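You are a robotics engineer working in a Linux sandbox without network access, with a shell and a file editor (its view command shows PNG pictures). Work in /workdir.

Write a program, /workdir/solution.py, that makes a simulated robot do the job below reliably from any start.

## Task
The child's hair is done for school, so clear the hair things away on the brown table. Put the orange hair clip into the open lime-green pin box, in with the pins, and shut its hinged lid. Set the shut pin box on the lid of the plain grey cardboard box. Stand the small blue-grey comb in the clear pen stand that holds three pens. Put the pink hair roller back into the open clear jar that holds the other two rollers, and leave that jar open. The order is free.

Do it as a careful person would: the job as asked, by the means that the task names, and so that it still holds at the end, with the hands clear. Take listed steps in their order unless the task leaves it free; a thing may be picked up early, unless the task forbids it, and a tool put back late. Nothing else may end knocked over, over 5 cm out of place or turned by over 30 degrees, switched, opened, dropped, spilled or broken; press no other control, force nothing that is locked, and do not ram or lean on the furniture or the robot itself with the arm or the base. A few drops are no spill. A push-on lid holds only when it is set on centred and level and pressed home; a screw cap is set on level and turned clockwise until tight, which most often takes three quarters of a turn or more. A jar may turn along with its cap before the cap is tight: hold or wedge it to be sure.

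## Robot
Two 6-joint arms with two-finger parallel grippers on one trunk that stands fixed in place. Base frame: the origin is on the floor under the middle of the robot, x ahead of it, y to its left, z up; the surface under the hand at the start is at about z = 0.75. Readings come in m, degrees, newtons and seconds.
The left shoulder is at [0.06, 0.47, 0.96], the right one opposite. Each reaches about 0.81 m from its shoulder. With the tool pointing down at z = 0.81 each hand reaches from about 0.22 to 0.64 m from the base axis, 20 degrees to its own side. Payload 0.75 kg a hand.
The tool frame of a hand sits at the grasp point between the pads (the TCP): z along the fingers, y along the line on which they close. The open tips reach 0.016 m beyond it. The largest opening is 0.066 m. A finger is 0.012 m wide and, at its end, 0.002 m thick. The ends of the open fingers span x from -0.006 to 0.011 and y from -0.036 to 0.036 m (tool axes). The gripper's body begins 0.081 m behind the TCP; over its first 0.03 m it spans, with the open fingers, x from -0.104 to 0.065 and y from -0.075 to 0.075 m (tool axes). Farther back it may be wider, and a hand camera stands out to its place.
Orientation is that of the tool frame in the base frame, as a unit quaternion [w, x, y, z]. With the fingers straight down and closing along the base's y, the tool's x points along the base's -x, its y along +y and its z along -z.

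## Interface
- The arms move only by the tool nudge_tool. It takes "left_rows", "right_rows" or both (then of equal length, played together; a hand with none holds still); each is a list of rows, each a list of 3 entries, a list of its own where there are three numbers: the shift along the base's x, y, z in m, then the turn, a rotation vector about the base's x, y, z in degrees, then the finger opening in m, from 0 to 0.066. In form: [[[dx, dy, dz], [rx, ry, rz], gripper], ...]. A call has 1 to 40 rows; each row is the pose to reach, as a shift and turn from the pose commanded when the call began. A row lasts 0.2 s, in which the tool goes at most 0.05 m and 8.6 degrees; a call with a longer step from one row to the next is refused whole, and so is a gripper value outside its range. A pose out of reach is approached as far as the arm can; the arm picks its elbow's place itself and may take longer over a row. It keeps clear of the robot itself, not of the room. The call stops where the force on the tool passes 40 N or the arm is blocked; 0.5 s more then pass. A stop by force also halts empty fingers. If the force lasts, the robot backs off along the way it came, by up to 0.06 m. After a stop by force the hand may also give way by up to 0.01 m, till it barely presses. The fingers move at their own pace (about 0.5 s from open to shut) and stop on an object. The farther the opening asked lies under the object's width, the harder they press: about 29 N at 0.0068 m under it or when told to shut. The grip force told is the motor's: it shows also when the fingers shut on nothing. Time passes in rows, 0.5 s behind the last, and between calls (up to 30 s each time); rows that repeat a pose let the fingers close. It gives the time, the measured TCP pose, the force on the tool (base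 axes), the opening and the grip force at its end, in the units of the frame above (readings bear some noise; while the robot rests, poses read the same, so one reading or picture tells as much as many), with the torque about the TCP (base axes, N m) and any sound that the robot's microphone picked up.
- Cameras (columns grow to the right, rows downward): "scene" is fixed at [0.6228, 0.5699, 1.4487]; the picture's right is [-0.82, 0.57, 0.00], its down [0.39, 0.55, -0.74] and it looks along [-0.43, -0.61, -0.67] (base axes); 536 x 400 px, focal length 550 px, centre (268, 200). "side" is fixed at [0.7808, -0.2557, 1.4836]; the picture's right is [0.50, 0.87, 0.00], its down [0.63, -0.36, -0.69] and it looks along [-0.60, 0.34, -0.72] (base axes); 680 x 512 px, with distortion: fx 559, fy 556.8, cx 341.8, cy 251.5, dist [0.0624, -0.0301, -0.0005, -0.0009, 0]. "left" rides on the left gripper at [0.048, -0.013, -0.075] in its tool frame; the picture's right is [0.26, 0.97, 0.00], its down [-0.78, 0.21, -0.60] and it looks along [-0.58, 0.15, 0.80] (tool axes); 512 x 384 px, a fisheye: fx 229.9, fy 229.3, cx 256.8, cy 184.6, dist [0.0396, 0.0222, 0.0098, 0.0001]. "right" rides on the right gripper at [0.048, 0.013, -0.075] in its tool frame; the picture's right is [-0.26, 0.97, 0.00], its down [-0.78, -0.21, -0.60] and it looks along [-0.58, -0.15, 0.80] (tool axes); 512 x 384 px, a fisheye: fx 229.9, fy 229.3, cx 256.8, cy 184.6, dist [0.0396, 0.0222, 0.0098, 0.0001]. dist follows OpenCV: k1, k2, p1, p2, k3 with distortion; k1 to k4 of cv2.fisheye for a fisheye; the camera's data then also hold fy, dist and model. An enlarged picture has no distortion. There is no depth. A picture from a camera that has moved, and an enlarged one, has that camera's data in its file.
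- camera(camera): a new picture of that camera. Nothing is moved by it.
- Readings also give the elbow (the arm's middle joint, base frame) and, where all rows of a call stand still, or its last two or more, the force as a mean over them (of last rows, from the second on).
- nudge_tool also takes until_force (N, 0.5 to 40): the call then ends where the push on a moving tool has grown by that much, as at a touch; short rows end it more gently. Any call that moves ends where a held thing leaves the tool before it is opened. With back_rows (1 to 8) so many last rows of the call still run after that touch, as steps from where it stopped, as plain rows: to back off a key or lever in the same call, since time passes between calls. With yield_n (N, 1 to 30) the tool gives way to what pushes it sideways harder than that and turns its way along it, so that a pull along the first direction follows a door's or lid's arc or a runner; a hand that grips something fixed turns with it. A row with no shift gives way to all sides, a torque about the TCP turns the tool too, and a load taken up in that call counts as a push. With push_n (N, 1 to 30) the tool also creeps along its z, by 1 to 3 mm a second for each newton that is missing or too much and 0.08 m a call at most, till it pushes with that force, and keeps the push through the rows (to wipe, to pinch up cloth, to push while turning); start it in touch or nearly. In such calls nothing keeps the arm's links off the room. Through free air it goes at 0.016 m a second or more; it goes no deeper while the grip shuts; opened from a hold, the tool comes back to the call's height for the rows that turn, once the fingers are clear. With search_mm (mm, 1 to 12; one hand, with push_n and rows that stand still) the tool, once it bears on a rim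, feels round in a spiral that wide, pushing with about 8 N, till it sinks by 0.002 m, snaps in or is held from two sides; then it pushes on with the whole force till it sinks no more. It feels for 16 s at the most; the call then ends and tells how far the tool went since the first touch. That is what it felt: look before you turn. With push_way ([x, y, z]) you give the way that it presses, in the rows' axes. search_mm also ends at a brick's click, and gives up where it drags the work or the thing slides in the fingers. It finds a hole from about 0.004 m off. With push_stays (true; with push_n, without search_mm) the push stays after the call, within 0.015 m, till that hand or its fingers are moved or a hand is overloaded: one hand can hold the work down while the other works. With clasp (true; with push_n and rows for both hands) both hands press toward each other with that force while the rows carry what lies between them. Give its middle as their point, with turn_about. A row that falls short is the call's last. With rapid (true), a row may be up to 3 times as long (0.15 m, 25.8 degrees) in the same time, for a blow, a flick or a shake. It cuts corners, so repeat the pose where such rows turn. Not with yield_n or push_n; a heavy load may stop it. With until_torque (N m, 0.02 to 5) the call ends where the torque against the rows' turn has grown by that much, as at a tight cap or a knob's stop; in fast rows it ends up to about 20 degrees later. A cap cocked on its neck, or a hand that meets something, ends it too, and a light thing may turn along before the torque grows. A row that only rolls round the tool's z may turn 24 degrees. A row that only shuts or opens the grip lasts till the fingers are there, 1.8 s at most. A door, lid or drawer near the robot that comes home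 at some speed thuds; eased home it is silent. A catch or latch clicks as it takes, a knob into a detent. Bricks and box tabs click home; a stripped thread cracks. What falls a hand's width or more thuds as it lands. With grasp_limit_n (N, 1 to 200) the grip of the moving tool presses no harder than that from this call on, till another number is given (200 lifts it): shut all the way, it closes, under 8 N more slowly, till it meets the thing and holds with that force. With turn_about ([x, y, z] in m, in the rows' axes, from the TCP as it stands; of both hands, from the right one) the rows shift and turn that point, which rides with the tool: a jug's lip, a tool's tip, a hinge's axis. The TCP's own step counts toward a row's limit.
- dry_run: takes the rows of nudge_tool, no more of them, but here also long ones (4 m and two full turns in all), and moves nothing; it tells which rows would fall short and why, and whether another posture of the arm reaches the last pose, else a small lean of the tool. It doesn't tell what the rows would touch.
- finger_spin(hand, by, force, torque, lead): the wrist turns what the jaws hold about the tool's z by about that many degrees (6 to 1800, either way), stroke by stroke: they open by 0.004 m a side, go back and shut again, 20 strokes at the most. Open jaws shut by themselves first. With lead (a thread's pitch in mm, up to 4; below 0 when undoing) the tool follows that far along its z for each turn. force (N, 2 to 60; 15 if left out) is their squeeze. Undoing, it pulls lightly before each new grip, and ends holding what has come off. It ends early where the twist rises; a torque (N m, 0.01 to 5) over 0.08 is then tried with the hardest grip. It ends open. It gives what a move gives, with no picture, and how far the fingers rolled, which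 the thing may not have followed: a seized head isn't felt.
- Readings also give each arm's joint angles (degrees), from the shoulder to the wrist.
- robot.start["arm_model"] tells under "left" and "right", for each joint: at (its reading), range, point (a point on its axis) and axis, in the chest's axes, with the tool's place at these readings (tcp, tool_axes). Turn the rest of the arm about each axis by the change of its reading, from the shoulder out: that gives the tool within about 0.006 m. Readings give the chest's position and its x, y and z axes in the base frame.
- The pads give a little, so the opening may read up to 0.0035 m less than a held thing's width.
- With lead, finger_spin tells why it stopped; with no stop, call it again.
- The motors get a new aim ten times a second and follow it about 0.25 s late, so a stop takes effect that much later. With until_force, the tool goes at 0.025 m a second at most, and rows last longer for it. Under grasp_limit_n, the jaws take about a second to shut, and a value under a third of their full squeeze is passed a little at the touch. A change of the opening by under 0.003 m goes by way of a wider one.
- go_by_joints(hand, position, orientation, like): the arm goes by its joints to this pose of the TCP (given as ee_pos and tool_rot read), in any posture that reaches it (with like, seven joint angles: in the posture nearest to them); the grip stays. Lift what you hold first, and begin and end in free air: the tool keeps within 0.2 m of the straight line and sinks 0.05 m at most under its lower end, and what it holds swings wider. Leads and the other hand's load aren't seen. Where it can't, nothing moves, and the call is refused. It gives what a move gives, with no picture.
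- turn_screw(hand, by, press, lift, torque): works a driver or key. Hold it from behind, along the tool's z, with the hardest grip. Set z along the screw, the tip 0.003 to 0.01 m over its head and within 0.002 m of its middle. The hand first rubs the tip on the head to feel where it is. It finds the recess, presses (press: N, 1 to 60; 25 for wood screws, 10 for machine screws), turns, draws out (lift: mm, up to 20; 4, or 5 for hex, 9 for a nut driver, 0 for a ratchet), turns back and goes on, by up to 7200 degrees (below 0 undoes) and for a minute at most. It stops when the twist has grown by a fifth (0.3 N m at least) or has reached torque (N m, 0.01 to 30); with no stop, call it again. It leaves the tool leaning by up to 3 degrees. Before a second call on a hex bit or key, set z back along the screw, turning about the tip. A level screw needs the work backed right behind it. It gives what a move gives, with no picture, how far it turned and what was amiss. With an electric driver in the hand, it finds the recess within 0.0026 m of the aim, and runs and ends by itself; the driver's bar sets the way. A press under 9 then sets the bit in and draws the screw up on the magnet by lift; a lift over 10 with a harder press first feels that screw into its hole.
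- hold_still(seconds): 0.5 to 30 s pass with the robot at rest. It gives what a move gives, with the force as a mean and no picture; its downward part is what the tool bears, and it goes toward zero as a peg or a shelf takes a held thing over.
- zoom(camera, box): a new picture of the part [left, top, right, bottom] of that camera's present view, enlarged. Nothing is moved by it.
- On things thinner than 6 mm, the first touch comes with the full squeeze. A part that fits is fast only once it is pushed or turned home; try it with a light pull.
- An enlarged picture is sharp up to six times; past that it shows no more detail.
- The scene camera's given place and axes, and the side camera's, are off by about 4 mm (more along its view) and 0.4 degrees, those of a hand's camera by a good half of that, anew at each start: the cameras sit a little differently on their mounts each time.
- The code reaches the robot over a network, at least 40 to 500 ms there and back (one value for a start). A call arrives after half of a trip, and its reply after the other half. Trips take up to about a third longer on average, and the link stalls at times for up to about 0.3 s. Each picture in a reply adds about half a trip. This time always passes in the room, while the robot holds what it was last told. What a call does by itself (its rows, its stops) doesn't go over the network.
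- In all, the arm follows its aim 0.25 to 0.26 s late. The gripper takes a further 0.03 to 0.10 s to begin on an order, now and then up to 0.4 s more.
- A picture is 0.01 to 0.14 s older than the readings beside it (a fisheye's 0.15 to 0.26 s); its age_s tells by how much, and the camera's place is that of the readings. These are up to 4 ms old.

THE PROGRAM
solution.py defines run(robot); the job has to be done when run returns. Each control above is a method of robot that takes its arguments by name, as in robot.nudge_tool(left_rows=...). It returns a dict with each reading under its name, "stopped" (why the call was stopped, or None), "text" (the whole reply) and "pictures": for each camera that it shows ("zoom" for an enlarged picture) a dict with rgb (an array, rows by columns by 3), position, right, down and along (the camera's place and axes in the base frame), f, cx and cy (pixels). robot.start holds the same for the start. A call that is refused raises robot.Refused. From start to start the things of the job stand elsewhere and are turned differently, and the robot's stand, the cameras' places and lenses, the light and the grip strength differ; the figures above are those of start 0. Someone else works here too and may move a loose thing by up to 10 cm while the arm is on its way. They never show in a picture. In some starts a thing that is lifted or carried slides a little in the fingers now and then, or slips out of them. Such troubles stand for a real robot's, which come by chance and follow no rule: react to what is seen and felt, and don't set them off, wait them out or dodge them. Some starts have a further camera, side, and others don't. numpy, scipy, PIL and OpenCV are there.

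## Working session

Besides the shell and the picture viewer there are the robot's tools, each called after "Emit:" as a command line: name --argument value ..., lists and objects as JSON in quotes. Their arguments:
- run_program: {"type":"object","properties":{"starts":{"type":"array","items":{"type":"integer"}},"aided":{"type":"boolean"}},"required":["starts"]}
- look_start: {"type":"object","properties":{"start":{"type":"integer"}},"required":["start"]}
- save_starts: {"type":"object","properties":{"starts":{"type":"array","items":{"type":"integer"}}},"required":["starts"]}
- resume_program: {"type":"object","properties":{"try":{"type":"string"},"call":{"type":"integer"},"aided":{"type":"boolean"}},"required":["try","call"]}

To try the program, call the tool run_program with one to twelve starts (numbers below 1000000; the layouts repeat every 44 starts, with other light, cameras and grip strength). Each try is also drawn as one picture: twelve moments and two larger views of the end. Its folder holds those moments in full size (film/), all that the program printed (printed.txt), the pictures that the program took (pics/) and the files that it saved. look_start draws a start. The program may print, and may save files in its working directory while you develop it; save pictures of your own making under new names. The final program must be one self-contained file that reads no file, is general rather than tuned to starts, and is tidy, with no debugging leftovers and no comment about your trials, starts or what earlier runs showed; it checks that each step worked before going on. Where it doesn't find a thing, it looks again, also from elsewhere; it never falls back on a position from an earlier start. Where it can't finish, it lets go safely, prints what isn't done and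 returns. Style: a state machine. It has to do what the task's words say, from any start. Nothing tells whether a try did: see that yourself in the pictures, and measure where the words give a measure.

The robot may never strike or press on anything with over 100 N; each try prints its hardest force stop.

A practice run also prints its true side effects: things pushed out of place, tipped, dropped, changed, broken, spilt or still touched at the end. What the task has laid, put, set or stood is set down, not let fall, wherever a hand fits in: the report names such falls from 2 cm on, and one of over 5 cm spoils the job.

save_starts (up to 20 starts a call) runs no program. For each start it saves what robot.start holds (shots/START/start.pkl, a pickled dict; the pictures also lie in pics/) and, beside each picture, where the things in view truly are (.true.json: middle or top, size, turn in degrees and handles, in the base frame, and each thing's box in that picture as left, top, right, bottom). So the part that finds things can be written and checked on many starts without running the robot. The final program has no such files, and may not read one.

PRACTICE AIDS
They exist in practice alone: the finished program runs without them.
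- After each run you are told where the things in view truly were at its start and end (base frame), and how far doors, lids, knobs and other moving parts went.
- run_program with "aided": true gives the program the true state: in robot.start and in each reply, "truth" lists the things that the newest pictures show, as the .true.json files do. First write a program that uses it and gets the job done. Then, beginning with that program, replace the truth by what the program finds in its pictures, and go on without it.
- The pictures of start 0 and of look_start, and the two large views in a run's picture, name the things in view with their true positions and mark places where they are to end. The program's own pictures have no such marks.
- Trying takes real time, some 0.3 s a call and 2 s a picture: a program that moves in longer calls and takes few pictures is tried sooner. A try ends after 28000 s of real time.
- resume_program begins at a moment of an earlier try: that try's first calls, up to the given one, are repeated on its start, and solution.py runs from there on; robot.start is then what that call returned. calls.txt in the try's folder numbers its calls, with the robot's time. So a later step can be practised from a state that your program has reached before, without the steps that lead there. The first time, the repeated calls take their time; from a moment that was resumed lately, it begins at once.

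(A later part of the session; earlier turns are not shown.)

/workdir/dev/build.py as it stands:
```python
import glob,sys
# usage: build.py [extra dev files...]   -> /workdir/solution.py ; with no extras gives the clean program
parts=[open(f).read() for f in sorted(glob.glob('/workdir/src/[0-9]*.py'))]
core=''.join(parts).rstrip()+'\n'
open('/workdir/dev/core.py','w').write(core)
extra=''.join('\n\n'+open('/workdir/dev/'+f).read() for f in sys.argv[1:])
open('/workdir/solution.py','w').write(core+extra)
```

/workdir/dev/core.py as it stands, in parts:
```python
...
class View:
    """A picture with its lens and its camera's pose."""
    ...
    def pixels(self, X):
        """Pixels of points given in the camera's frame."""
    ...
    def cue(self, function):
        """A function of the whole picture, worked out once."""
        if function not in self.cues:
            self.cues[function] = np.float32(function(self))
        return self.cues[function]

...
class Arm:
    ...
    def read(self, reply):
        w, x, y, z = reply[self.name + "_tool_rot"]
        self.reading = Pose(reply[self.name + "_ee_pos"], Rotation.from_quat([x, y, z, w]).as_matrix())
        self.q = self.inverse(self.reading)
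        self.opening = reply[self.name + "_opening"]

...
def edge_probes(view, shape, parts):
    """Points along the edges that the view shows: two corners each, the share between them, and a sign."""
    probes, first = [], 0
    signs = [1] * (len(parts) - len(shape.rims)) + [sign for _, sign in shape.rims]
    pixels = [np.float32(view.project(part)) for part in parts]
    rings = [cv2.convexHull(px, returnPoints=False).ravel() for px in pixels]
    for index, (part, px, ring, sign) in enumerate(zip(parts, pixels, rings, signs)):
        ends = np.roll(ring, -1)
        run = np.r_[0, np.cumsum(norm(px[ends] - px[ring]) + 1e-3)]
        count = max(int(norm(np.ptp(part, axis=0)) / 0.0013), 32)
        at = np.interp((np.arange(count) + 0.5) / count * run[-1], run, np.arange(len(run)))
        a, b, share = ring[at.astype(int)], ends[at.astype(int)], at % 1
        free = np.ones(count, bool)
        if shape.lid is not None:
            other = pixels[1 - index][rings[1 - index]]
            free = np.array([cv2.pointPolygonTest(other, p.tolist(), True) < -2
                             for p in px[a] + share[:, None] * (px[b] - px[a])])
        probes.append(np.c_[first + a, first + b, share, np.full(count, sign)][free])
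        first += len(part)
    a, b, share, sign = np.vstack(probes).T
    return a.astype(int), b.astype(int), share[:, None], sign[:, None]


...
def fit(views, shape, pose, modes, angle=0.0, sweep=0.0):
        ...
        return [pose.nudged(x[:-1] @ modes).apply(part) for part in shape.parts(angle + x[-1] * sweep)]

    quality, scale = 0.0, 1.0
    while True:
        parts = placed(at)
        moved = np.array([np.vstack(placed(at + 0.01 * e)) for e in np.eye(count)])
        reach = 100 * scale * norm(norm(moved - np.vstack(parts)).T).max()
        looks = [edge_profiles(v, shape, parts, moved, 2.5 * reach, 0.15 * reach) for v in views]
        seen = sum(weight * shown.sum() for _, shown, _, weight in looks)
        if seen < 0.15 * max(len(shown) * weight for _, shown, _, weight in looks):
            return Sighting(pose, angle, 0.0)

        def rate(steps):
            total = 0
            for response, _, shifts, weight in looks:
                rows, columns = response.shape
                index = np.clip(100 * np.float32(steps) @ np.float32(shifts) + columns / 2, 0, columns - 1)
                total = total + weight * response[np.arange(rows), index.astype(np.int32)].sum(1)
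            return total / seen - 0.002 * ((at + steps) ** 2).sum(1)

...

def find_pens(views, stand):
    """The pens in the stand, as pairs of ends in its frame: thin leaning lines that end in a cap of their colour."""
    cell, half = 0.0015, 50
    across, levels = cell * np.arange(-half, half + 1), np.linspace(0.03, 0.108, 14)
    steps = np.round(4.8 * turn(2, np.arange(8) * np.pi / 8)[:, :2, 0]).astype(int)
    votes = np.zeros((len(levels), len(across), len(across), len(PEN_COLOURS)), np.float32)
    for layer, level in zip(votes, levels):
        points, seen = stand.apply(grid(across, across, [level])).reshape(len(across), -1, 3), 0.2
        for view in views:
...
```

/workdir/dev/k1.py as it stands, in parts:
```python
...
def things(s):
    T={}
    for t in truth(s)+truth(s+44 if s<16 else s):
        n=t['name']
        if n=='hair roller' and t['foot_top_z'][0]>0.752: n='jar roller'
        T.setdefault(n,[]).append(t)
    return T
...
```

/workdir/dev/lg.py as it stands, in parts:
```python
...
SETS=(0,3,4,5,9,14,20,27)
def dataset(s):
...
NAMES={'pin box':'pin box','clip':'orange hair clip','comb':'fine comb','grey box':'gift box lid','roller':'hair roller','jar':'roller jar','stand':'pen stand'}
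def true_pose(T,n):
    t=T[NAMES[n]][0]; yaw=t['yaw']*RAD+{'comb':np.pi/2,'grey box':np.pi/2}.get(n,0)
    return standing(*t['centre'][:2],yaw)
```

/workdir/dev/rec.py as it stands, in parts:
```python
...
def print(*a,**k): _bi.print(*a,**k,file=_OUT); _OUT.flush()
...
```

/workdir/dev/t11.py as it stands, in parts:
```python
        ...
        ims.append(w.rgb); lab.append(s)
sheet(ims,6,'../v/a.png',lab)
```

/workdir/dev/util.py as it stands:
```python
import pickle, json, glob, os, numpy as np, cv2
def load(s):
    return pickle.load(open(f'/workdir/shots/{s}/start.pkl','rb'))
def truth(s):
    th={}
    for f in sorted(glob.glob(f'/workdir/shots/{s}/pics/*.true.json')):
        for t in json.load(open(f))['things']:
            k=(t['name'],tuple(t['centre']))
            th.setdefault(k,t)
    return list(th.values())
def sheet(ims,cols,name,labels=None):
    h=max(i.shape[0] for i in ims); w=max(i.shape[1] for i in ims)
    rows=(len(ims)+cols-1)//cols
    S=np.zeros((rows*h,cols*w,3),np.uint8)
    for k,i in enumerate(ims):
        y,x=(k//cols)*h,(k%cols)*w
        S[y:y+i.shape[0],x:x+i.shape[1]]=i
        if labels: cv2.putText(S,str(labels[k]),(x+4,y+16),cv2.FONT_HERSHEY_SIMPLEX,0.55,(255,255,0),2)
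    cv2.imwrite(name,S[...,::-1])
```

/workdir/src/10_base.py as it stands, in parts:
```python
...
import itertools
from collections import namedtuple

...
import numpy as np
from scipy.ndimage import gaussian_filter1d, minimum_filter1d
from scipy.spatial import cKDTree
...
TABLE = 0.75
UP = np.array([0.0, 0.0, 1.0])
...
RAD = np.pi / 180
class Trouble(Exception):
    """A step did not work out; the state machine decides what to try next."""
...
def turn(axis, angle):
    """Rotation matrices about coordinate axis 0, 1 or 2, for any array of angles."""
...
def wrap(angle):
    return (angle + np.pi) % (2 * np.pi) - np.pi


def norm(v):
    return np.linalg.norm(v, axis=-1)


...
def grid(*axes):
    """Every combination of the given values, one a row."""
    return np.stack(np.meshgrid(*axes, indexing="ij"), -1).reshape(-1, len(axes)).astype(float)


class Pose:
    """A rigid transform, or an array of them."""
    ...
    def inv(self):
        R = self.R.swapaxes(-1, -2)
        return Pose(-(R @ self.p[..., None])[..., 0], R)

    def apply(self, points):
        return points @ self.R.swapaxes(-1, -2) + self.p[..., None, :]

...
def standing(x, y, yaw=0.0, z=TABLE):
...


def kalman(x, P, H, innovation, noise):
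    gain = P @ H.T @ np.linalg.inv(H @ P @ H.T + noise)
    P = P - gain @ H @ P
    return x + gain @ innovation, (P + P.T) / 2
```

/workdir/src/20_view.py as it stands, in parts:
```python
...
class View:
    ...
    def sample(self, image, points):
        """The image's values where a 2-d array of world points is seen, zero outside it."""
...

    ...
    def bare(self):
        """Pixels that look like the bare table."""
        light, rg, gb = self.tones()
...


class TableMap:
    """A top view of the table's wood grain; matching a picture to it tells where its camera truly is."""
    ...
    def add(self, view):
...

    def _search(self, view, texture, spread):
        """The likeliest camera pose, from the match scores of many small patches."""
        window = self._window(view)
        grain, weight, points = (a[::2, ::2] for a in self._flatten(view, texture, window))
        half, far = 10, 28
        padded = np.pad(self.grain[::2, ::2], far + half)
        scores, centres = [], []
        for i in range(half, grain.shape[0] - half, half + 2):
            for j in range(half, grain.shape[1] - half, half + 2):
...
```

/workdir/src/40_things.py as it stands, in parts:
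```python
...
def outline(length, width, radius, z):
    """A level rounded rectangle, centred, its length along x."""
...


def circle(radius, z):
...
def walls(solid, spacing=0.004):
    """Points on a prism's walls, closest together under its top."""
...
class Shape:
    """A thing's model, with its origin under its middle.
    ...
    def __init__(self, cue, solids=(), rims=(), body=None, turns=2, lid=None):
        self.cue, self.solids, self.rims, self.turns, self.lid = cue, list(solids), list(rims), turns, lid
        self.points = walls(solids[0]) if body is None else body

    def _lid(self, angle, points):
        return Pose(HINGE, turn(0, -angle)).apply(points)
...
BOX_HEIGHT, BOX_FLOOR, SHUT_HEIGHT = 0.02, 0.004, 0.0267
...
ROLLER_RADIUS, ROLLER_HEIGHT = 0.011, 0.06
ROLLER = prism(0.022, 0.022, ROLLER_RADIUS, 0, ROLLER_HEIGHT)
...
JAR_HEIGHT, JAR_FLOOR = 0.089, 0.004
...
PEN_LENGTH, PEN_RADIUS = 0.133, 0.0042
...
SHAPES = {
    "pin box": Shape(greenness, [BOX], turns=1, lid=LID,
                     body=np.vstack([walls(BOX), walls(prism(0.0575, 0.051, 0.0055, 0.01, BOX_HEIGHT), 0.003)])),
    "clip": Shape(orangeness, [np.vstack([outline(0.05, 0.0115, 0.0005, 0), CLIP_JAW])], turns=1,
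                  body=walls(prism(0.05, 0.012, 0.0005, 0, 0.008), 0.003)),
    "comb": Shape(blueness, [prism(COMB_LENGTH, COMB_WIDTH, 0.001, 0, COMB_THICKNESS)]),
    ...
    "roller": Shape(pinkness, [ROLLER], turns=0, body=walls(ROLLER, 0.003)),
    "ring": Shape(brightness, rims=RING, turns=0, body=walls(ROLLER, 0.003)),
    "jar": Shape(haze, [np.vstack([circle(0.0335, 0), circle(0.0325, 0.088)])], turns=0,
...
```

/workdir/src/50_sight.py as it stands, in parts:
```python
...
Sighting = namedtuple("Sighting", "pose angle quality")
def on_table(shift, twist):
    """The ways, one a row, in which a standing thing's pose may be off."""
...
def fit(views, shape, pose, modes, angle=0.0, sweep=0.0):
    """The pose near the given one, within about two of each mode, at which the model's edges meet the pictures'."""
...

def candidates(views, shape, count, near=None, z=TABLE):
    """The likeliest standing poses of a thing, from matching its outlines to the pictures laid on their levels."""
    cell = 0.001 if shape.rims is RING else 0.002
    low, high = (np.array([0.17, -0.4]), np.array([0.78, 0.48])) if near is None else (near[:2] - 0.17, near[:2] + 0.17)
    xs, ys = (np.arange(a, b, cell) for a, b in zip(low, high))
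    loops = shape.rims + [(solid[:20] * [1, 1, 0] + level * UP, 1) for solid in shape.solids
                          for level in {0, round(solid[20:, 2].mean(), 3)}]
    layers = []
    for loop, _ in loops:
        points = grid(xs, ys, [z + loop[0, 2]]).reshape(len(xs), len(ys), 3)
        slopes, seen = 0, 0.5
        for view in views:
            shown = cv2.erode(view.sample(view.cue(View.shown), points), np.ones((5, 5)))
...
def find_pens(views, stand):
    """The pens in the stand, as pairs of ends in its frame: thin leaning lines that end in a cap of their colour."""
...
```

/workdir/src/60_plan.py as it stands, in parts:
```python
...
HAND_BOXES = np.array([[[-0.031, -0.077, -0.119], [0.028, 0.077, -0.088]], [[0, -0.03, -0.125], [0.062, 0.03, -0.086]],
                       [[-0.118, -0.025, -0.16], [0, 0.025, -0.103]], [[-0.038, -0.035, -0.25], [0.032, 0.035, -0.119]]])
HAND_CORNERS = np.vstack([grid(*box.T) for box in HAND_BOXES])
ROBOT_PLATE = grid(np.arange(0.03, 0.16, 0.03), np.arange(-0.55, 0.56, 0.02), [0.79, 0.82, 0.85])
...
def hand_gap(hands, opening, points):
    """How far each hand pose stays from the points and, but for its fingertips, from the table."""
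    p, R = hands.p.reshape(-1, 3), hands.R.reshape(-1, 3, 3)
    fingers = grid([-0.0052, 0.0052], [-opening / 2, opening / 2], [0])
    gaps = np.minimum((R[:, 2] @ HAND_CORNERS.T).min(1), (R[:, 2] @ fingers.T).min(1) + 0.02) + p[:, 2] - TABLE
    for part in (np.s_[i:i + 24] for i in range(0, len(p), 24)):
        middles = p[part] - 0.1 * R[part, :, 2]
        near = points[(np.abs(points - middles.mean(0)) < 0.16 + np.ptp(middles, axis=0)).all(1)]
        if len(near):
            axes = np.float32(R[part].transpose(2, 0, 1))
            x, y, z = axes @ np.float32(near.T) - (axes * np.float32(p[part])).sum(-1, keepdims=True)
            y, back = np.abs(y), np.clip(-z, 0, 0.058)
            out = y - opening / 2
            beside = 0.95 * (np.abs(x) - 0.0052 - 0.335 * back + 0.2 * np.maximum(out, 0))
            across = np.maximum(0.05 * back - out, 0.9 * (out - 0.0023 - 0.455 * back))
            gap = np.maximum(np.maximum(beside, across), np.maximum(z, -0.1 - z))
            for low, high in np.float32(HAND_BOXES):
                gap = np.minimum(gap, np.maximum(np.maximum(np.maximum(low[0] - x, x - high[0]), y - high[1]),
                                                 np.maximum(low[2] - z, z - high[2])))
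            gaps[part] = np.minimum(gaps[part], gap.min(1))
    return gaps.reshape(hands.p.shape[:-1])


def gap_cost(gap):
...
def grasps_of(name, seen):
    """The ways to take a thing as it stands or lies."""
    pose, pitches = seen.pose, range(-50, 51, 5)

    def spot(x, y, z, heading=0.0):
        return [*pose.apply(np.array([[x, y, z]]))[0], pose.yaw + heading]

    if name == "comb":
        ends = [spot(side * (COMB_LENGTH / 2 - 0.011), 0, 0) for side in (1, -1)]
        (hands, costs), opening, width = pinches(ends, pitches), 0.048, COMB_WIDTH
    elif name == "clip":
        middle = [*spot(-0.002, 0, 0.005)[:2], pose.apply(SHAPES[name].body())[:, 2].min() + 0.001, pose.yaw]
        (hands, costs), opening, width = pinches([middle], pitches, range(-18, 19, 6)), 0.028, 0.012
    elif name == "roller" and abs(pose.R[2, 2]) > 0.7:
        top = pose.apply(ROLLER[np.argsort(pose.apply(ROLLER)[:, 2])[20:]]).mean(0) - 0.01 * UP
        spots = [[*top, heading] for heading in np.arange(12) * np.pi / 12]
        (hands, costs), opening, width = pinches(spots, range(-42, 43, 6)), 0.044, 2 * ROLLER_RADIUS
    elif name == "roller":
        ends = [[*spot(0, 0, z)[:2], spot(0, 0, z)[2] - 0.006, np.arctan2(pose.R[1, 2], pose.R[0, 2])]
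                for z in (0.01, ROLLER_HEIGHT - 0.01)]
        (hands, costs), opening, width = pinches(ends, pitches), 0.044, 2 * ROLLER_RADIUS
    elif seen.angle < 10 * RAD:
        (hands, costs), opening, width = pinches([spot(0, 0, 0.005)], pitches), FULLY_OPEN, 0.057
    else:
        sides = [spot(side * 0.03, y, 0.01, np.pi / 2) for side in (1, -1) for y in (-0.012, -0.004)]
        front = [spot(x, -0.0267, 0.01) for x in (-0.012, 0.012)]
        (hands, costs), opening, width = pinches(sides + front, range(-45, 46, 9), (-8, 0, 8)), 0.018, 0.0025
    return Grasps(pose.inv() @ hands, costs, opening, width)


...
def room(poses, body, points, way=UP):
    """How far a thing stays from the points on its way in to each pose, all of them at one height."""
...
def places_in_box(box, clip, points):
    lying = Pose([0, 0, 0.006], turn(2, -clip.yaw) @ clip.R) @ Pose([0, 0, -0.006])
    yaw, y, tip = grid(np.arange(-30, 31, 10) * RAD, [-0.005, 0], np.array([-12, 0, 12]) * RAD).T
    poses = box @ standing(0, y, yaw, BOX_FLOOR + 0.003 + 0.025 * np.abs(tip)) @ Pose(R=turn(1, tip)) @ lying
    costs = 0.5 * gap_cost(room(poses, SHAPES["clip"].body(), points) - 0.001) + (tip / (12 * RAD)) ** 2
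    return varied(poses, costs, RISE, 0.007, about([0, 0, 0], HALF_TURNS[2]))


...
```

```bash
cd /workdir; cat > src/70_scene.py <<'E'


# ---------------------------------------------------------------- what is known of the table

# The least quality at which a fit counts as the thing, in the order in which things are looked for.
CONVINCING = {"pin box": 0.25, "grey box": 0.25, "jar": 0.2, "stand": 0.2, "comb": 0.22, "clip": 0.15, "roller": 0.22}
ON_ITS_SIDE = Pose([0, 0, ROLLER_RADIUS], turn(1, np.pi / 2)) @ Pose([0, 0, -ROLLER_HEIGHT / 2])
NOTHING = Sighting(Pose(), 0.0, 0.0)


def best_of(sightings):
    return max(sightings, key=lambda seen: seen.quality, default=NOTHING)


def rings_in(views, jar):
    """The rollers that stand in the jar."""
    rough = candidates(views, SHAPES["ring"], 5, jar.p, 0.025, TABLE + JAR_FLOOR)
    fine = [fit(views, SHAPES["ring"], seen.pose, on_table(0.001, 0)) for seen in rough]
    rings = []
    for seen in sorted(fine, key=lambda seen: -seen.quality):
        if (seen.quality > 0.18 and norm(seen.pose.p - jar.p) < 0.025
                and all(norm(seen.pose.p - ring.p) > 0.018 for ring in rings)):
            rings.append(seen.pose)
    return rings


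class Scene:
    """The job's things with what they hold, and the heights of everything else."""

    def __init__(self):
        self.table = TableMap()
        self.things, self.contents = {}, {}
        self.clutter = ROBOT_PLATE

    def pose(self, name):
        if name not in self.things:
            raise Trouble(f"the {name} has not been found")
        return self.things[name].pose

    def body(self, name):
        points = SHAPES[name].body(self.things[name].angle)
        return self.pose(name).apply(np.vstack([points, self.contents.get(name, points[:0])]))

    def points(self, *but):
        return np.vstack([self.clutter] + [self.body(name) for name in self.things if name not in but])

    def _vacant(self, name, pose):
        return all(norm((pose.p - seen.pose.p)[:2]) > 0.8 * (SHAPES[name].girth + SHAPES[other].girth)
                   for other, seen in self.things.items() if other != name)

    def _guesses(self, name, views, near, span):
        """Rough sightings of a thing, in each way that it may stand or lie."""
        forms = {"ring": Pose(), "lying roller": ON_ITS_SIDE} if name == "roller" else {name: Pose()}
        quarters = {"pin box": range(4), "clip": (0, 2)}.get(name, [0])
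        angles = np.array([0, 35, 70, 100]) * RAD if name == "pin box" else [0.0]
        for form, posture in forms.items():
            rough = [seen for seen in candidates(views, SHAPES[form], 6, near, span) if self._vacant(name, seen.pose)]
            for seen, quarter, angle in itertools.product(rough[:3], quarters, angles):
                if seen.quality > 0.6 * rough[0].quality:
                    yield Sighting(seen.pose @ standing(0, 0, quarter * np.pi / 2, 0) @ posture, angle, 0.0)

    @staticmethod
    def refit(name, views, seen, spread=1.0):
        shape = SHAPES["ring" if name == "roller" and upright(seen.pose) else name]
        twist = 0 if shape.turns == 0 and upright(seen.pose) else 4 * RAD
        return fit(views, shape, seen.pose, on_table(0.003, twist) * spread, seen.angle, 6 * RAD * spread)

    def find(self, name, views):
        """Looks for a thing anywhere on the table; tells whether it is there."""
        self.things.pop(name, None)
        guesses = self._guesses(name, views, np.array([0.47, 0.04]), np.array([0.3, 0.44]))
        found = [self.refit(name, views, guess, 1.5) for guess in guesses]
        if name == "jar":
            found = [seen for seen in found if rings_in(views, seen.pose)]
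        if best_of(found).quality > CONVINCING[name]:
            self.things[name] = best_of(found)
        return name in self.things

    def follow(self, name, views):
        """Finds a thing again at or near its last place; tells whether it is there."""
        last = self.things[name]
        here = self.refit(name, views, last)
        away = [guess for guess in self._guesses(name, views, last.pose.p, 0.15)
                if norm((guess.pose.p - here.pose.p)[:2]) > 0.005 or here.quality < 1.3 * CONVINCING[name]]
        there = best_of(self.refit(name, views, guess, 1.5) for guess in away)
        seen = there if there.quality > 1.15 * here.quality else here
        if seen.quality < CONVINCING[name]:
            return False
        step = 2 * np.pi / (SHAPES[name].turns or 360)
        back = step * np.round(wrap(last.pose.yaw - seen.pose.yaw) / step) if upright(seen.pose) else 0
        self.things[name] = seen._replace(pose=seen.pose @ standing(0, 0, back, 0))
        return True

    def study_jar(self, views):
        """Notes where the rollers in the jar stand; gives their number."""
        jar = self.pose("jar")
        rings = rings_in(views, jar)
        if len(rings) >= 2:
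            self.contents["jar"] = np.vstack([(jar.inv() @ ring).apply(SHAPES["roller"].body()) for ring in rings])
        return len(rings)

    def study_stand(self, views):
        """Notes which way round the stand's dividers are and how its pens lean."""
        turned = [self.pose("stand") @ standing(0, 0, quarter * np.pi / 2, 0) for quarter in range(4)]
        stand = max(turned, key=lambda pose: fit(views, SHAPES["dividers"], pose, on_table(0.0006, 0.3 * RAD)).quality)
        pens = [np.linspace(foot, top, 30)[:, None] + circle(PEN_RADIUS, 0)[::3] for foot, top in find_pens(views, stand)]
        self.things["stand"] = self.things["stand"]._replace(pose=stand)
        self.contents["stand"] = np.vstack([SHAPES["dividers"].body(), np.reshape(pens, (-1, 3))])

    def map_clutter(self, views):
        """Whatever no picture sees bare wood through is taken as filled, from the table up."""
        xs, ys, zs = np.arange(0.18, 0.82, 0.004), np.arange(-0.44, 0.56, 0.004), np.arange(0.002, 0.14, 0.005)
        voxels = grid(xs, ys, TABLE + zs).reshape(len(xs), -1, 3)
        free = sum(view.sample(cv2.erode(np.float32(view.bare()), np.ones((2, 2))), voxels) > 0.98 for view in views)
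        heights = 0.005 * np.cumprod(free.reshape(len(xs), len(ys), -1) == 0, 2).sum(2)
        cells = grid(xs, ys)
        known = cKDTree(np.vstack([[0, 0, 0]] + [self.body(name) for name in self.things])[:, :2]).query(cells)[0] < 0.014
        known = binary_fill_holes(known.reshape(heights.shape))
        heights *= ~known & self.table.covers(cells, 0.004).reshape(heights.shape)
        heights = heights[:len(xs) // 2 * 2, :len(ys) // 2 * 2].reshape(len(xs) // 2, 2, -1, 2).max((1, 3)).ravel()
        tops = np.c_[grid(xs[1::2] - 0.002, ys[1::2] - 0.002), heights]
        columns = np.vstack([tops - depth * UP for depth in np.arange(0, 0.14, 0.04)])
        self.clutter = np.vstack([ROBOT_PLATE, columns[columns[:, 2] > 0.001] + TABLE * UP])

    def free_spots(self, name):
        """Poses on the bare table with room for the thing, and a cost for each that falls with the room."""
        spots = grid(np.arange(0.22, 0.6, 0.02), np.arange(-0.3, 0.4, 0.02))
        radius = norm(SHAPES[name].points[:, :2]).max()
        gaps = cKDTree(self.points(name)[:, :2]).query(spots)[0] - radius
        good = (gaps > 0.012) & self.table.covers(spots, radius + 0.035)
        index, yaw = grid(np.flatnonzero(good), np.arange(12) * np.pi / 6).T
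        return standing(*spots[index.astype(int)].T, yaw), 3 * np.clip(1 - gaps[index.astype(int)] / 0.07, 0, 1) ** 2
E
python3 - <<'E'
def edit(f,*pairs):
    s=open(f).read()
    for a,b in pairs:
        assert s.count(a)==1,(f,a)
        s=s.replace(a,b)
    open(f,'w').write(s)
edit('src/10_base.py',('import gaussian_filter1d','import binary_fill_holes, gaussian_filter1d'),('from collections import namedtuple','from collections import Counter, namedtuple'),
('def kalman(','def upright(pose):\n    return abs(pose.R[2, 2]) > 0.7\n\n\ndef kalman('))
edit('src/20_view.py',('''    def _search(self''','''    def covers(self, spots, margin):
        """Which spots lie on the table's top, that far from its edge."""
        inside = cv2.distanceTransform(self.top, cv2.DIST_L2, 3) * self.CELL
        i, j = np.clip((spots - self.ORIGIN) / self.CELL, 0, np.array(self.SHAPE) - 1).astype(int).T
        return inside[i, j] > margin

    def _search(self'''))
edit('src/40_things.py',('''        self.points = walls(solids[0]) if body is None else body
''','''        self.points = walls(solids[0]) if body is None else body
        self.girth = np.ptp(self.points[:, :2], axis=0).min() / 2
'''),('''    "ring": Shape''','''    "lying roller": Shape(pinkness, rims=[(outline(ROLLER_HEIGHT, 0.024, 0.001, ROLLER_RADIUS), 1)], body=ROLLER),
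    "ring": Shape'''))
edit('src/50_sight.py',('def candidates(views, shape, count, near=None, z=TABLE):','def candidates(views, shape, count, near, span, z=TABLE):'),
('''    low, high = (np.array([0.17, -0.4]), np.array([0.78, 0.48])) if near is None else (near[:2] - 0.17, near[:2] + 0.17)
    xs, ys = (np.arange(a, b, cell) for a, b in zip(low, high))''','''    xs, ys = (np.arange(a, b, cell) for a, b in zip(near[:2] - span - 0.012, near[:2] + span + 0.012))'''))
edit('src/60_plan.py',('elif name == "roller" and abs(pose.R[2, 2]) > 0.7:','elif name == "roller" and upright(pose):'),
('[[-0.038, -0.035, -0.25]','[[-0.038, -0.035, -0.29]'),('middles = p[part] - 0.1 * R','middles = p[part] - 0.13 * R'),('< 0.16 + np.ptp','< 0.18 + np.ptp'),
('''    yaw, y, tip = grid(np.arange(-30, 31, 10) * RAD, [-0.005, 0], np.array([-12, 0, 12]) * RAD).T
    poses = box @ standing(0, y, yaw, BOX_FLOOR + 0.003 + 0.025 * np.abs(tip)) @ Pose(R=turn(1, tip)) @ lying
    costs = 0.5 * gap_cost(room(poses, SHAPES["clip"].body(), points) - 0.001) + (tip / (12 * RAD)) ** 2
''','''    y, yaw, tip, roll = grid([-0.005, 0], np.arange(-45, 46, 15) * RAD, [-0.2, 0, 0.2], [-0.25, 0, 0.25]).T
    height = BOX_FLOOR + 0.003 + 0.025 * np.abs(tip) + 0.008 * np.abs(roll)
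    poses = box @ standing(0, y, yaw, height) @ Pose(R=turn(1, tip) @ turn(0, roll)) @ lying
    costs = 0.5 * gap_cost(room(poses, SHAPES["clip"].body(), points) - 0.001) + (tip / 0.2) ** 2 + (roll / 0.35) ** 2
'''))
E
python3 dev/build.py; cd dev; cat > s1.py <<'E'
from lg import *
import time,core
ims=[];lab=[]
for s in SETS:
    T,V=dataset(s); W=[v for v in V if v.info['name']=='survey']+[V[1]]
    S=Scene(); t0=time.time()
    for v in W[::-1]: S.table.add(v)
    out=''
    for n in CONVINCING:
        t1=time.time(); ok=S.find(n,W)
        if NAMES[n] not in T: continue
        P=true_pose(T,n)
        out+=' | %s '%n+('%.0fmm q%.2f %.0fs'%(norm(S.pose(n).p-P.p)*1e3,S.things[n].quality,time.time()-t1) if ok else 'NONE')
    print(s,out,'rings',S.study_jar(W))
    S.map_clutter(W)
    out='     '
    for n in CONVINCING:
        for v in [v for v in V if v.info['name'].startswith(NAMES[n])]:
            if n not in S.things: continue
            b=S.things[n]; t1=time.time(); ok=S.follow(n,[v]); out+=' | %s %s %.1fmm q%.2f %.1fs'%(n,'' if ok else 'LOST',norm(S.pose(n).p-b.pose.p)*1e3,S.things[n].quality,time.time()-t1); S.things[n]=b
    print(out,len(S.clutter))
    im=np.zeros((330,500,3),np.uint8); P=S.points(); P=P[np.argsort(P[:,2])]
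    def px(p): return int((0.56-p[1])*500),int((0.82-p[0])*500)
    for p in S.free_spots('roller')[0].p[::12]: cv2.circle(im,px(p),1,(255,255,255),-1)
    for p in P: cv2.circle(im,px(p),2,cv2.applyColorMap(np.uint8([[np.clip((p[2]-TABLE)/0.14*255,0,255)]]),cv2.COLORMAP_TURBO)[0,0,::-1].tolist(),-1)
    ims.append(im); lab.append(s)
sheet(ims[:6],3,'../v/a.png',lab)
E
python3 s1.py
```

```text
0  | pin box 6mm q0.35 1s | grey box 5mm q0.52 1s | jar 4mm q0.53 0s | stand 197mm q0.62 1s | comb 4mm q0.28 1s | clip 7mm q0.23 1s | roller 6mm q0.52 1s rings 2
      | pin box  0.8mm q0.54 0.6s | grey box  0.3mm q0.45 0.1s | jar  1.3mm q0.41 0.0s | jar  1.1mm q0.60 0.0s | stand  119.6mm q0.37 0.1s | stand  3.7mm q0.62 0.1s | comb  0.9mm q0.39 0.2s | clip  2.0mm q0.42 0.2s | roller  0.6mm q0.56 0.1s 4195
3  | pin box 10mm q0.45 2s | grey box 8mm q0.52 1s | jar 9mm q0.40 0s | stand 10mm q0.34 1s | comb 11mm q0.39 1s | clip 11mm q0.31 1s | roller 10mm q0.38 1s rings 2
      | pin box  1.1mm q0.41 0.5s | grey box  0.9mm q0.57 0.1s | jar  2.2mm q0.31 0.0s | jar  1.4mm q0.61 0.0s | stand  1.1mm q0.33 0.1s | stand  1.0mm q0.50 0.1s | comb  0.9mm q0.33 0.2s | comb  0.8mm q0.38 0.2s | clip  0.7mm q0.41 0.1s | roller  0.5mm q0.52 0.1s | roller  0.4mm q0.50 0.1s 2364
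4  | pin box 10mm q0.41 2s | grey box 7mm q0.48 0s | jar 7mm q0.43 0s | stand 6mm q0.40 0s | comb 8mm q0.40 1s | clip 11mm q0.37 1s | roller 10mm q0.41 1s rings 2
      | pin box  0.5mm q0.40 0.4s | grey box  0.3mm q0.56 0.1s | jar  1.6mm q0.25 0.0s | jar  0.9mm q0.55 0.0s | stand  0.3mm q0.30 0.1s | stand  0.5mm q0.52 0.1s | comb  0.4mm q0.30 0.2s | comb  0.3mm q0.35 0.2s | clip  0.1mm q0.37 0.1s | roller  0.4mm q0.54 0.1s | roller  0.5mm q0.52 0.1s 2418
5  | pin box 6mm q0.41 1s | grey box 4mm q0.50 0s | jar 6mm q0.47 0s | stand 6mm q0.48 0s | comb 6mm q0.38 1s | clip 5mm q0.17 1s | roller 5mm q0.45 1s rings 2
      | pin box  1.2mm q0.43 0.5s | grey box  0.5mm q0.43 0.1s | jar  0.6mm q0.47 0.0s | jar  0.6mm q0.59 0.0s | stand  0.6mm q0.41 0.1s | stand  0.8mm q0.49 0.1s | comb  1.0mm q0.41 0.2s | comb  0.8mm q0.42 0.2s | clip  1.3mm q0.24 0.1s | roller  0.3mm q0.50 0.1s | roller  0.4mm q0.53 0.1s 2664
numpy/_core/fromnumeric.py:3860: RuntimeWarning: Mean of empty slice.
  return _methods._mean(a, axis=axis, dtype=dtype,
numpy/_core/_methods.py:144: RuntimeWarning: invalid value encountered in scalar divide
  ret = ret.dtype.type(ret / rcount)
Traceback (most recent call last):
  File "/workdir/dev/s1.py", line 10, in <module>
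    t1=time.time(); ok=S.find(n,W)
                       ~~~~~~^^^^^
  File "/workdir/dev/core.py", line 1177, in find
    found = [self.refit(name, views, guess, 1.5) for guess in guesses]
             ~~~~~~~~~~^^^^^^^^^^^^^^^^^^^^^^^^^
  File "/workdir/dev/core.py", line 1171, in refit
    return fit(views, shape, seen.pose, on_table(0.003, twist) * spread, seen.angle, 6 * RAD * spread)
  File "/workdir/dev/core.py", line 804, in fit
    looks = [edge_profiles(v, shape, parts, moved, 2.5 * reach, 0.15 * reach) for v in views]
             ~~~~~~~~~~~~~^^^^^^^^^^^^^^^^^^^^^^^^^^^^^^^^^^^^^^^^^^^^^^^^^^^
  File "/workdir/dev/core.py", line 779, in edge_profiles
    span, sigma = int(2 * reach * scale) + 12, max(2 * width * scale, 1.2)
                  ~~~^^^^^^^^^^^^^^^^^^^
ValueError: cannot convert float NaN to integer
```

View /workdir/v/a.png

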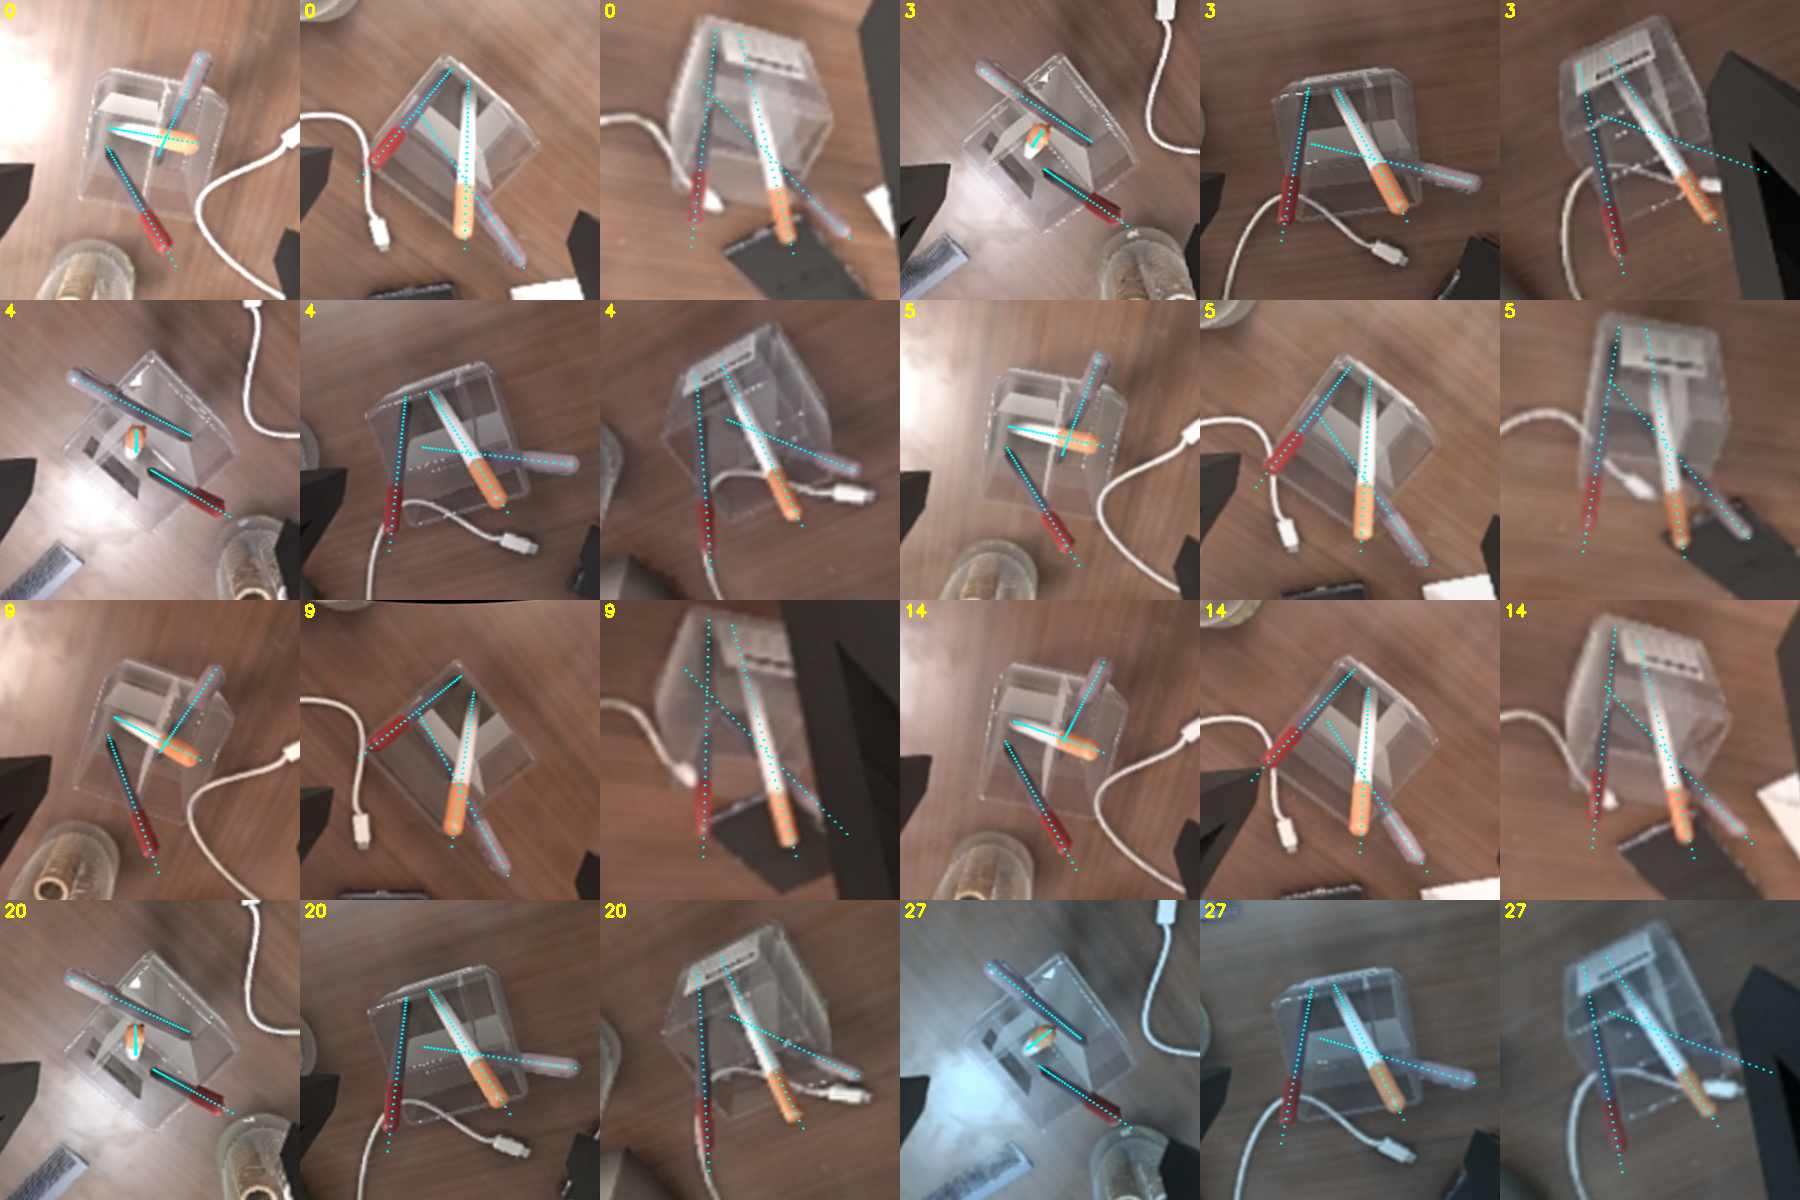

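```bash
cd /workdir/dev; cat > s2.py <<'E'
from lg import *
for s in SETS:
    T,V=dataset(s); W=[v for v in V if v.info['name']=='survey']+[V[1]]
    out=[]
    for n in('stand','jar'):
      P=true_pose(T,n)
      for c in candidates(W,SHAPES[n],4,np.array([0.47,0.04]),np.array([0.3,0.44])):
        f=Scene.refit(n,W,c,1.5)
        out.append('%s(%.2f,%.2f) %.2f/%.2f'%('*' if norm(f.pose.p-P.p)<0.02 else '',*f.pose.p[:2],c.quality,f.quality))
      out.append('||')
    print(s,*out)
T,V=dataset(0); W=[v for v in V if v.info['name']=='survey']+[V[1]]
sheet([v.rgb for v in W[2:]],3,'../v/a.png')
E
python3 s2.py
```

```text
0 *(0.42,0.23) 0.20/0.41 (0.53,0.04) 0.18/0.36 (0.49,0.41) 0.18/0.62 (0.57,0.33) 0.17/0.27 || *(0.40,0.10) 0.25/0.53 (0.39,-0.11) 0.14/0.23 (0.49,0.41) 0.13/0.45 (0.62,0.40) 0.12/0.14 ||
3 *(0.37,0.22) 0.20/0.34 (0.59,0.16) 0.18/0.34 (0.45,0.10) 0.16/0.18 (0.63,-0.08) 0.15/0.22 || *(0.45,0.11) 0.20/0.40 (0.58,0.16) 0.14/0.22 (0.63,-0.07) 0.14/0.22 (0.37,0.21) 0.14/0.20 ||
4 *(0.38,0.14) 0.22/0.40 (0.30,0.31) 0.20/0.38 (0.59,0.08) 0.18/0.32 (0.46,0.02) 0.15/0.23 || *(0.46,0.03) 0.23/0.43 (0.59,-0.17) 0.17/0.24 (0.59,0.07) 0.14/0.24 (0.37,0.15) 0.14/0.22 ||
5 *(0.48,0.18) 0.25/0.48 (0.54,0.36) 0.18/0.32 (0.59,-0.01) 0.17/0.35 (0.46,0.05) 0.16/0.23 || *(0.46,0.05) 0.25/0.47 (0.55,0.36) 0.15/0.21 (0.57,-0.01) 0.14/0.27 (0.68,0.34) 0.13/0.13 ||
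9 *(0.46,0.27) 0.20/0.39 (0.57,0.08) 0.19/0.37 (0.53,0.45) 0.14/0.33 (0.44,0.14) 0.14/0.21 || *(0.44,0.14) 0.18/0.45 (0.57,0.08) 0.17/0.27 (0.61,0.36) 0.13/0.21 (0.66,-0.28) 0.12/0.11 ||
14 (0.49,0.40) 0.21/0.43 *(0.42,0.22) 0.19/0.43 (0.54,0.03) 0.18/0.35 (0.37,-0.04) 0.18/0.28 || (0.70,-0.37) 0.14/0.21 *(0.40,0.09) 0.14/0.44 (0.59,0.34) 0.12/0.15 (0.49,0.40) 0.12/0.30 ||
20 *(0.38,0.14) 0.23/0.40 (0.59,0.08) 0.20/0.39 (0.29,0.32) 0.18/0.40 (0.46,0.03) 0.15/0.23 || *(0.45,0.03) 0.20/0.44 (0.36,0.12) 0.15/0.23 (0.61,0.10) 0.15/0.25 (0.37,0.14) 0.14/0.22 ||
27 *(0.38,0.20) 0.21/0.36 (0.60,0.15) 0.21/0.38 (0.30,0.38) 0.18/0.33 (0.46,0.10) 0.15/0.18 || *(0.46,0.10) 0.19/0.34 (0.37,0.22) 0.14/0.17 (0.59,0.15) 0.14/0.24 (0.38,0.20) 0.12/0.21 ||
```

View /workdir/v/a.png

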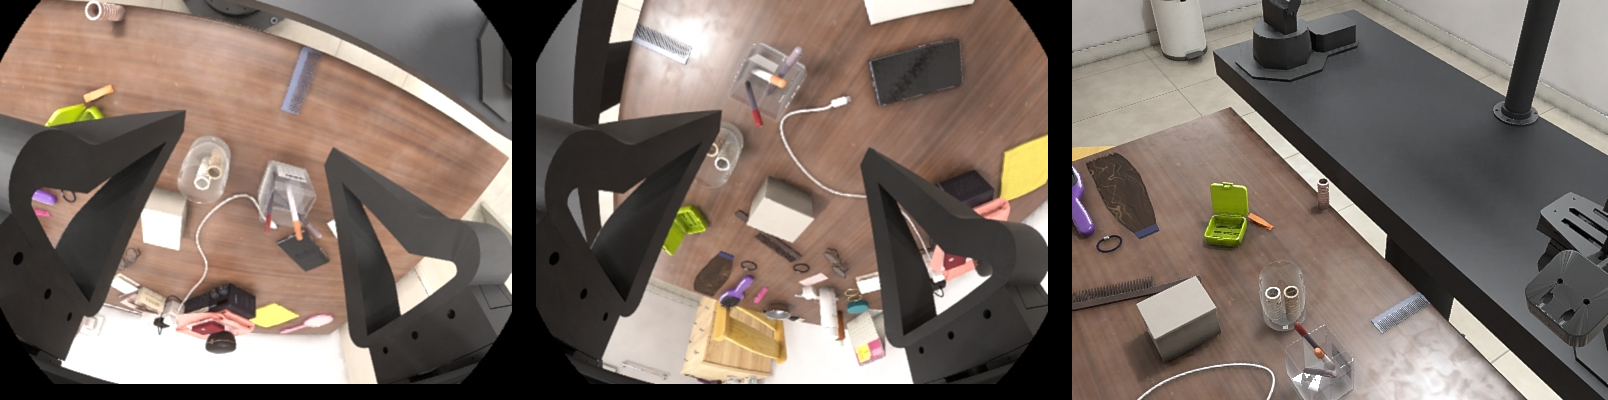

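```bash
cd /workdir; cat > dev/ed.py <<'E'
import glob
def edit(f,*pairs):
    f=glob.glob('/workdir/src/%s*.py'%f)[0] if f.isdigit() else f
    s=open(f).read()
    for a,b in pairs:
        assert s.count(a)==1,(f,s.count(a),a)
        s=s.replace(a,b)
    open(f,'w').write(s)
def cut(f,a,b,new):
    f=glob.glob('/workdir/src/%s*.py'%f)[0]
    s=open(f).read(); assert s.count(a)==1,(f,s.count(a),a)
    i=s.index(a); j=s.index(b,i) if b else len(s)
    open(f,'w').write(s[:i]+new+s[j:])
E
cd dev; python3 - <<'E'
from ed import *
edit('50',('''        free = np.ones(count, bool)
        if shape.lid is not None:
            other = pixels[1 - index][rings[1 - index]]
            free = np.array([cv2.pointPolygonTest(other, p.tolist(), True) < -2
                             for p in px[a] + share[:, None] * (px[b] - px[a])])
''','''        free = np.ones(count, bool)
        if shape.lid is not None:
            other = pixels[1 - index][rings[1 - index]]
            free[1:] = [cv2.pointPolygonTest(other, p.tolist(), True) < -1
                        for p in (px[a] + share[:, None] * (px[b] - px[a]))[1:]]
'''),
('''        seen = sum(weight * shown.sum() for _, shown, _, weight in looks)
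        if seen < 0.15 * max(len(shown) * weight for _, shown, _, weight in looks):
            return Sighting(pose, angle, 0.0)
''','''        seen = max(sum(weight * shown.sum() for _, shown, _, weight in looks),
                   0.5 * sum(weight * len(shown) for _, shown, _, weight in looks))
'''),
('def find_pens(','''def strength(views, cue, points):
    """How strongly the views that show each point agree on the cue there."""
    shown = np.array([view.sample(view.cue(View.shown), points[None])[0] for view in views])
    values = np.array([view.sample(view.cue(cue), points[None])[0] for view in views])
    return (np.clip(values, 0, 0.5) * shown).sum(0) / np.maximum(shown.sum(0), min(len(views), 2))


def find_pens('''))
edit('70',('''            found = [seen for seen in found if rings_in(views, seen.pose)]
''','''            found = [seen for seen in found if rings_in(views, seen.pose)]
        if name == "stand":
            found = [seen for seen in found if strength(views, orangeness, seen.pose.apply(PEN_CAPS)).max() > 0.25]
'''),('NOTHING = ','PEN_CAPS = grid(*[np.arange(-0.05, 0.05, 0.003)] * 2, np.arange(0.09, 0.125, 0.008))\nNOTHING = '))
E
python3 build.py; sed -i "s/out.append('%s(%.2f,%.2f) %.2f\/%.2f'%(\(.*\),f.quality))/out.append('%s(%.2f,%.2f) %.2f\/%.2f c%.2f'%(\1,f.quality,strength(W,orangeness,f.pose.apply(PEN_CAPS)).max()))/; s/for n in('stand','jar')/for n in('stand',)/" s2.py; python3 s2.py;  python3 s1.py | cut -c1-330 | tail -8
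```

```text
0 *(0.42,0.23) 0.20/0.41 c0.23 (0.53,0.04) 0.18/0.36 c0.00 (0.49,0.41) 0.18/0.23 c0.00 (0.57,0.33) 0.17/0.27 c0.00 ||
3 *(0.37,0.22) 0.20/0.34 c0.50 (0.59,0.16) 0.18/0.34 c0.01 (0.45,0.10) 0.16/0.18 c0.01 (0.63,-0.08) 0.15/0.22 c0.02 ||
4 *(0.38,0.14) 0.22/0.40 c0.42 (0.30,0.31) 0.20/0.33 c0.05 (0.59,0.08) 0.18/0.32 c0.01 (0.46,0.02) 0.15/0.23 c0.17 ||
5 *(0.48,0.18) 0.25/0.48 c0.26 (0.54,0.36) 0.18/0.32 c0.00 (0.59,-0.01) 0.17/0.35 c0.00 (0.46,0.05) 0.16/0.23 c0.01 ||
9 *(0.46,0.27) 0.20/0.39 c0.36 (0.57,0.08) 0.19/0.37 c0.00 (0.53,0.45) 0.14/0.19 c0.00 (0.44,0.14) 0.14/0.21 c0.00 ||
14 (0.49,0.40) 0.21/0.38 c0.00 *(0.42,0.22) 0.19/0.43 c0.28 (0.54,0.03) 0.18/0.35 c0.01 (0.37,-0.04) 0.18/0.28 c0.25 ||
20 *(0.38,0.14) 0.23/0.40 c0.33 (0.59,0.08) 0.20/0.39 c0.02 (0.29,0.32) 0.18/0.28 c0.02 (0.46,0.03) 0.15/0.23 c0.00 ||
27 *(0.38,0.20) 0.21/0.36 c0.49 (0.60,0.15) 0.21/0.38 c0.01 (0.30,0.38) 0.18/0.26 c0.04 (0.46,0.10) 0.15/0.18 c0.00 ||
9  | pin box 14mm q0.41 2s | grey box 12mm q0.45 1s | jar 12mm q0.45 0s | stand 11mm q0.39 1s | comb 12mm q0.32 1s | clip 14mm q0.25 1s | roller 485mm q0.46 1s rings 2
      | pin box  1.8mm q0.47 0.6s | grey box  0.9mm q0.46 0.1s | jar  1.0mm q0.50 0.0s | jar  1.0mm q0.62 0.0s | stand  0.8mm q0.47 0.1s | stand  1.5mm q0.47 0.1s | comb  0.4mm q0.43 0.2s | comb  0.3mm q0.40 0.2s | clip  0.9mm q0.40 0.2s | roller  117.1mm q0.37 0.1s | roller  107.7mm q0.33 0.1s 2524
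14  | pin box 7mm q0.41 2s | grey box 6mm q0.48 1s | jar 8mm q0.44 0s | stand 8mm q0.43 1s | comb 10mm q0.32 1s | clip 7mm q0.34 1s | roller 580mm q0.46 1s rings 2
      | pin box  0.3mm q0.48 0.6s | grey box  1.7mm q0.47 0.1s | jar  0.8mm q0.49 0.0s | jar  0.9mm q0.59 0.0s | stand  1.0mm q0.45 0.1s | stand  0.4mm q0.45 0.1s | comb  0.4mm q0.38 0.2s | comb  0.8mm q0.37 0.2s | clip  0.6mm q0.33 0.2s | roller LOST 0.0mm q0.46 0.1s | roller LOST 0.0mm q0.46 0.1s 3043
20  | pin box 7mm q0.42 1s | grey box 6mm q0.48 1s | jar 6mm q0.44 0s | stand 7mm q0.40 1s | comb 7mm q0.37 1s | clip 7mm q0.26 1s | roller 6mm q0.41 1s rings 2
      | pin box  0.4mm q0.53 0.5s | grey box  0.9mm q0.57 0.1s | jar  0.9mm q0.28 0.0s | jar  0.3mm q0.59 0.0s | stand  0.6mm q0.31 0.1s | stand  0.5mm q0.54 0.1s | comb  0.3mm q0.31 0.2s | comb  0.8mm q0.33 0.2s | clip  1.1mm q0.47 0.2s | roller  0.7mm q0.53 0.1s | roller  0.7mm q0.51 0.1s 2998
27  | pin box 7mm q0.42 2s | grey box 7mm q0.48 1s | jar 8mm q0.34 0s | stand 8mm q0.36 1s | comb 8mm q0.36 1s | clip 6mm q0.31 1s | roller 7mm q0.41 1s rings 2
      | pin box  1.0mm q0.38 0.7s | grey box  0.7mm q0.53 0.1s | jar  0.4mm q0.27 0.0s | jar  0.8mm q0.57 0.0s | stand  1.0mm q0.27 0.1s | stand  1.3mm q0.48 0.1s | comb  0.3mm q0.32 0.2s | comb  21.7mm q0.34 0.2s | clip  1.0mm q0.40 0.2s | roller  0.4mm q0.47 0.1s | roller  0.7mm q0.47 0.1s 2259
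```

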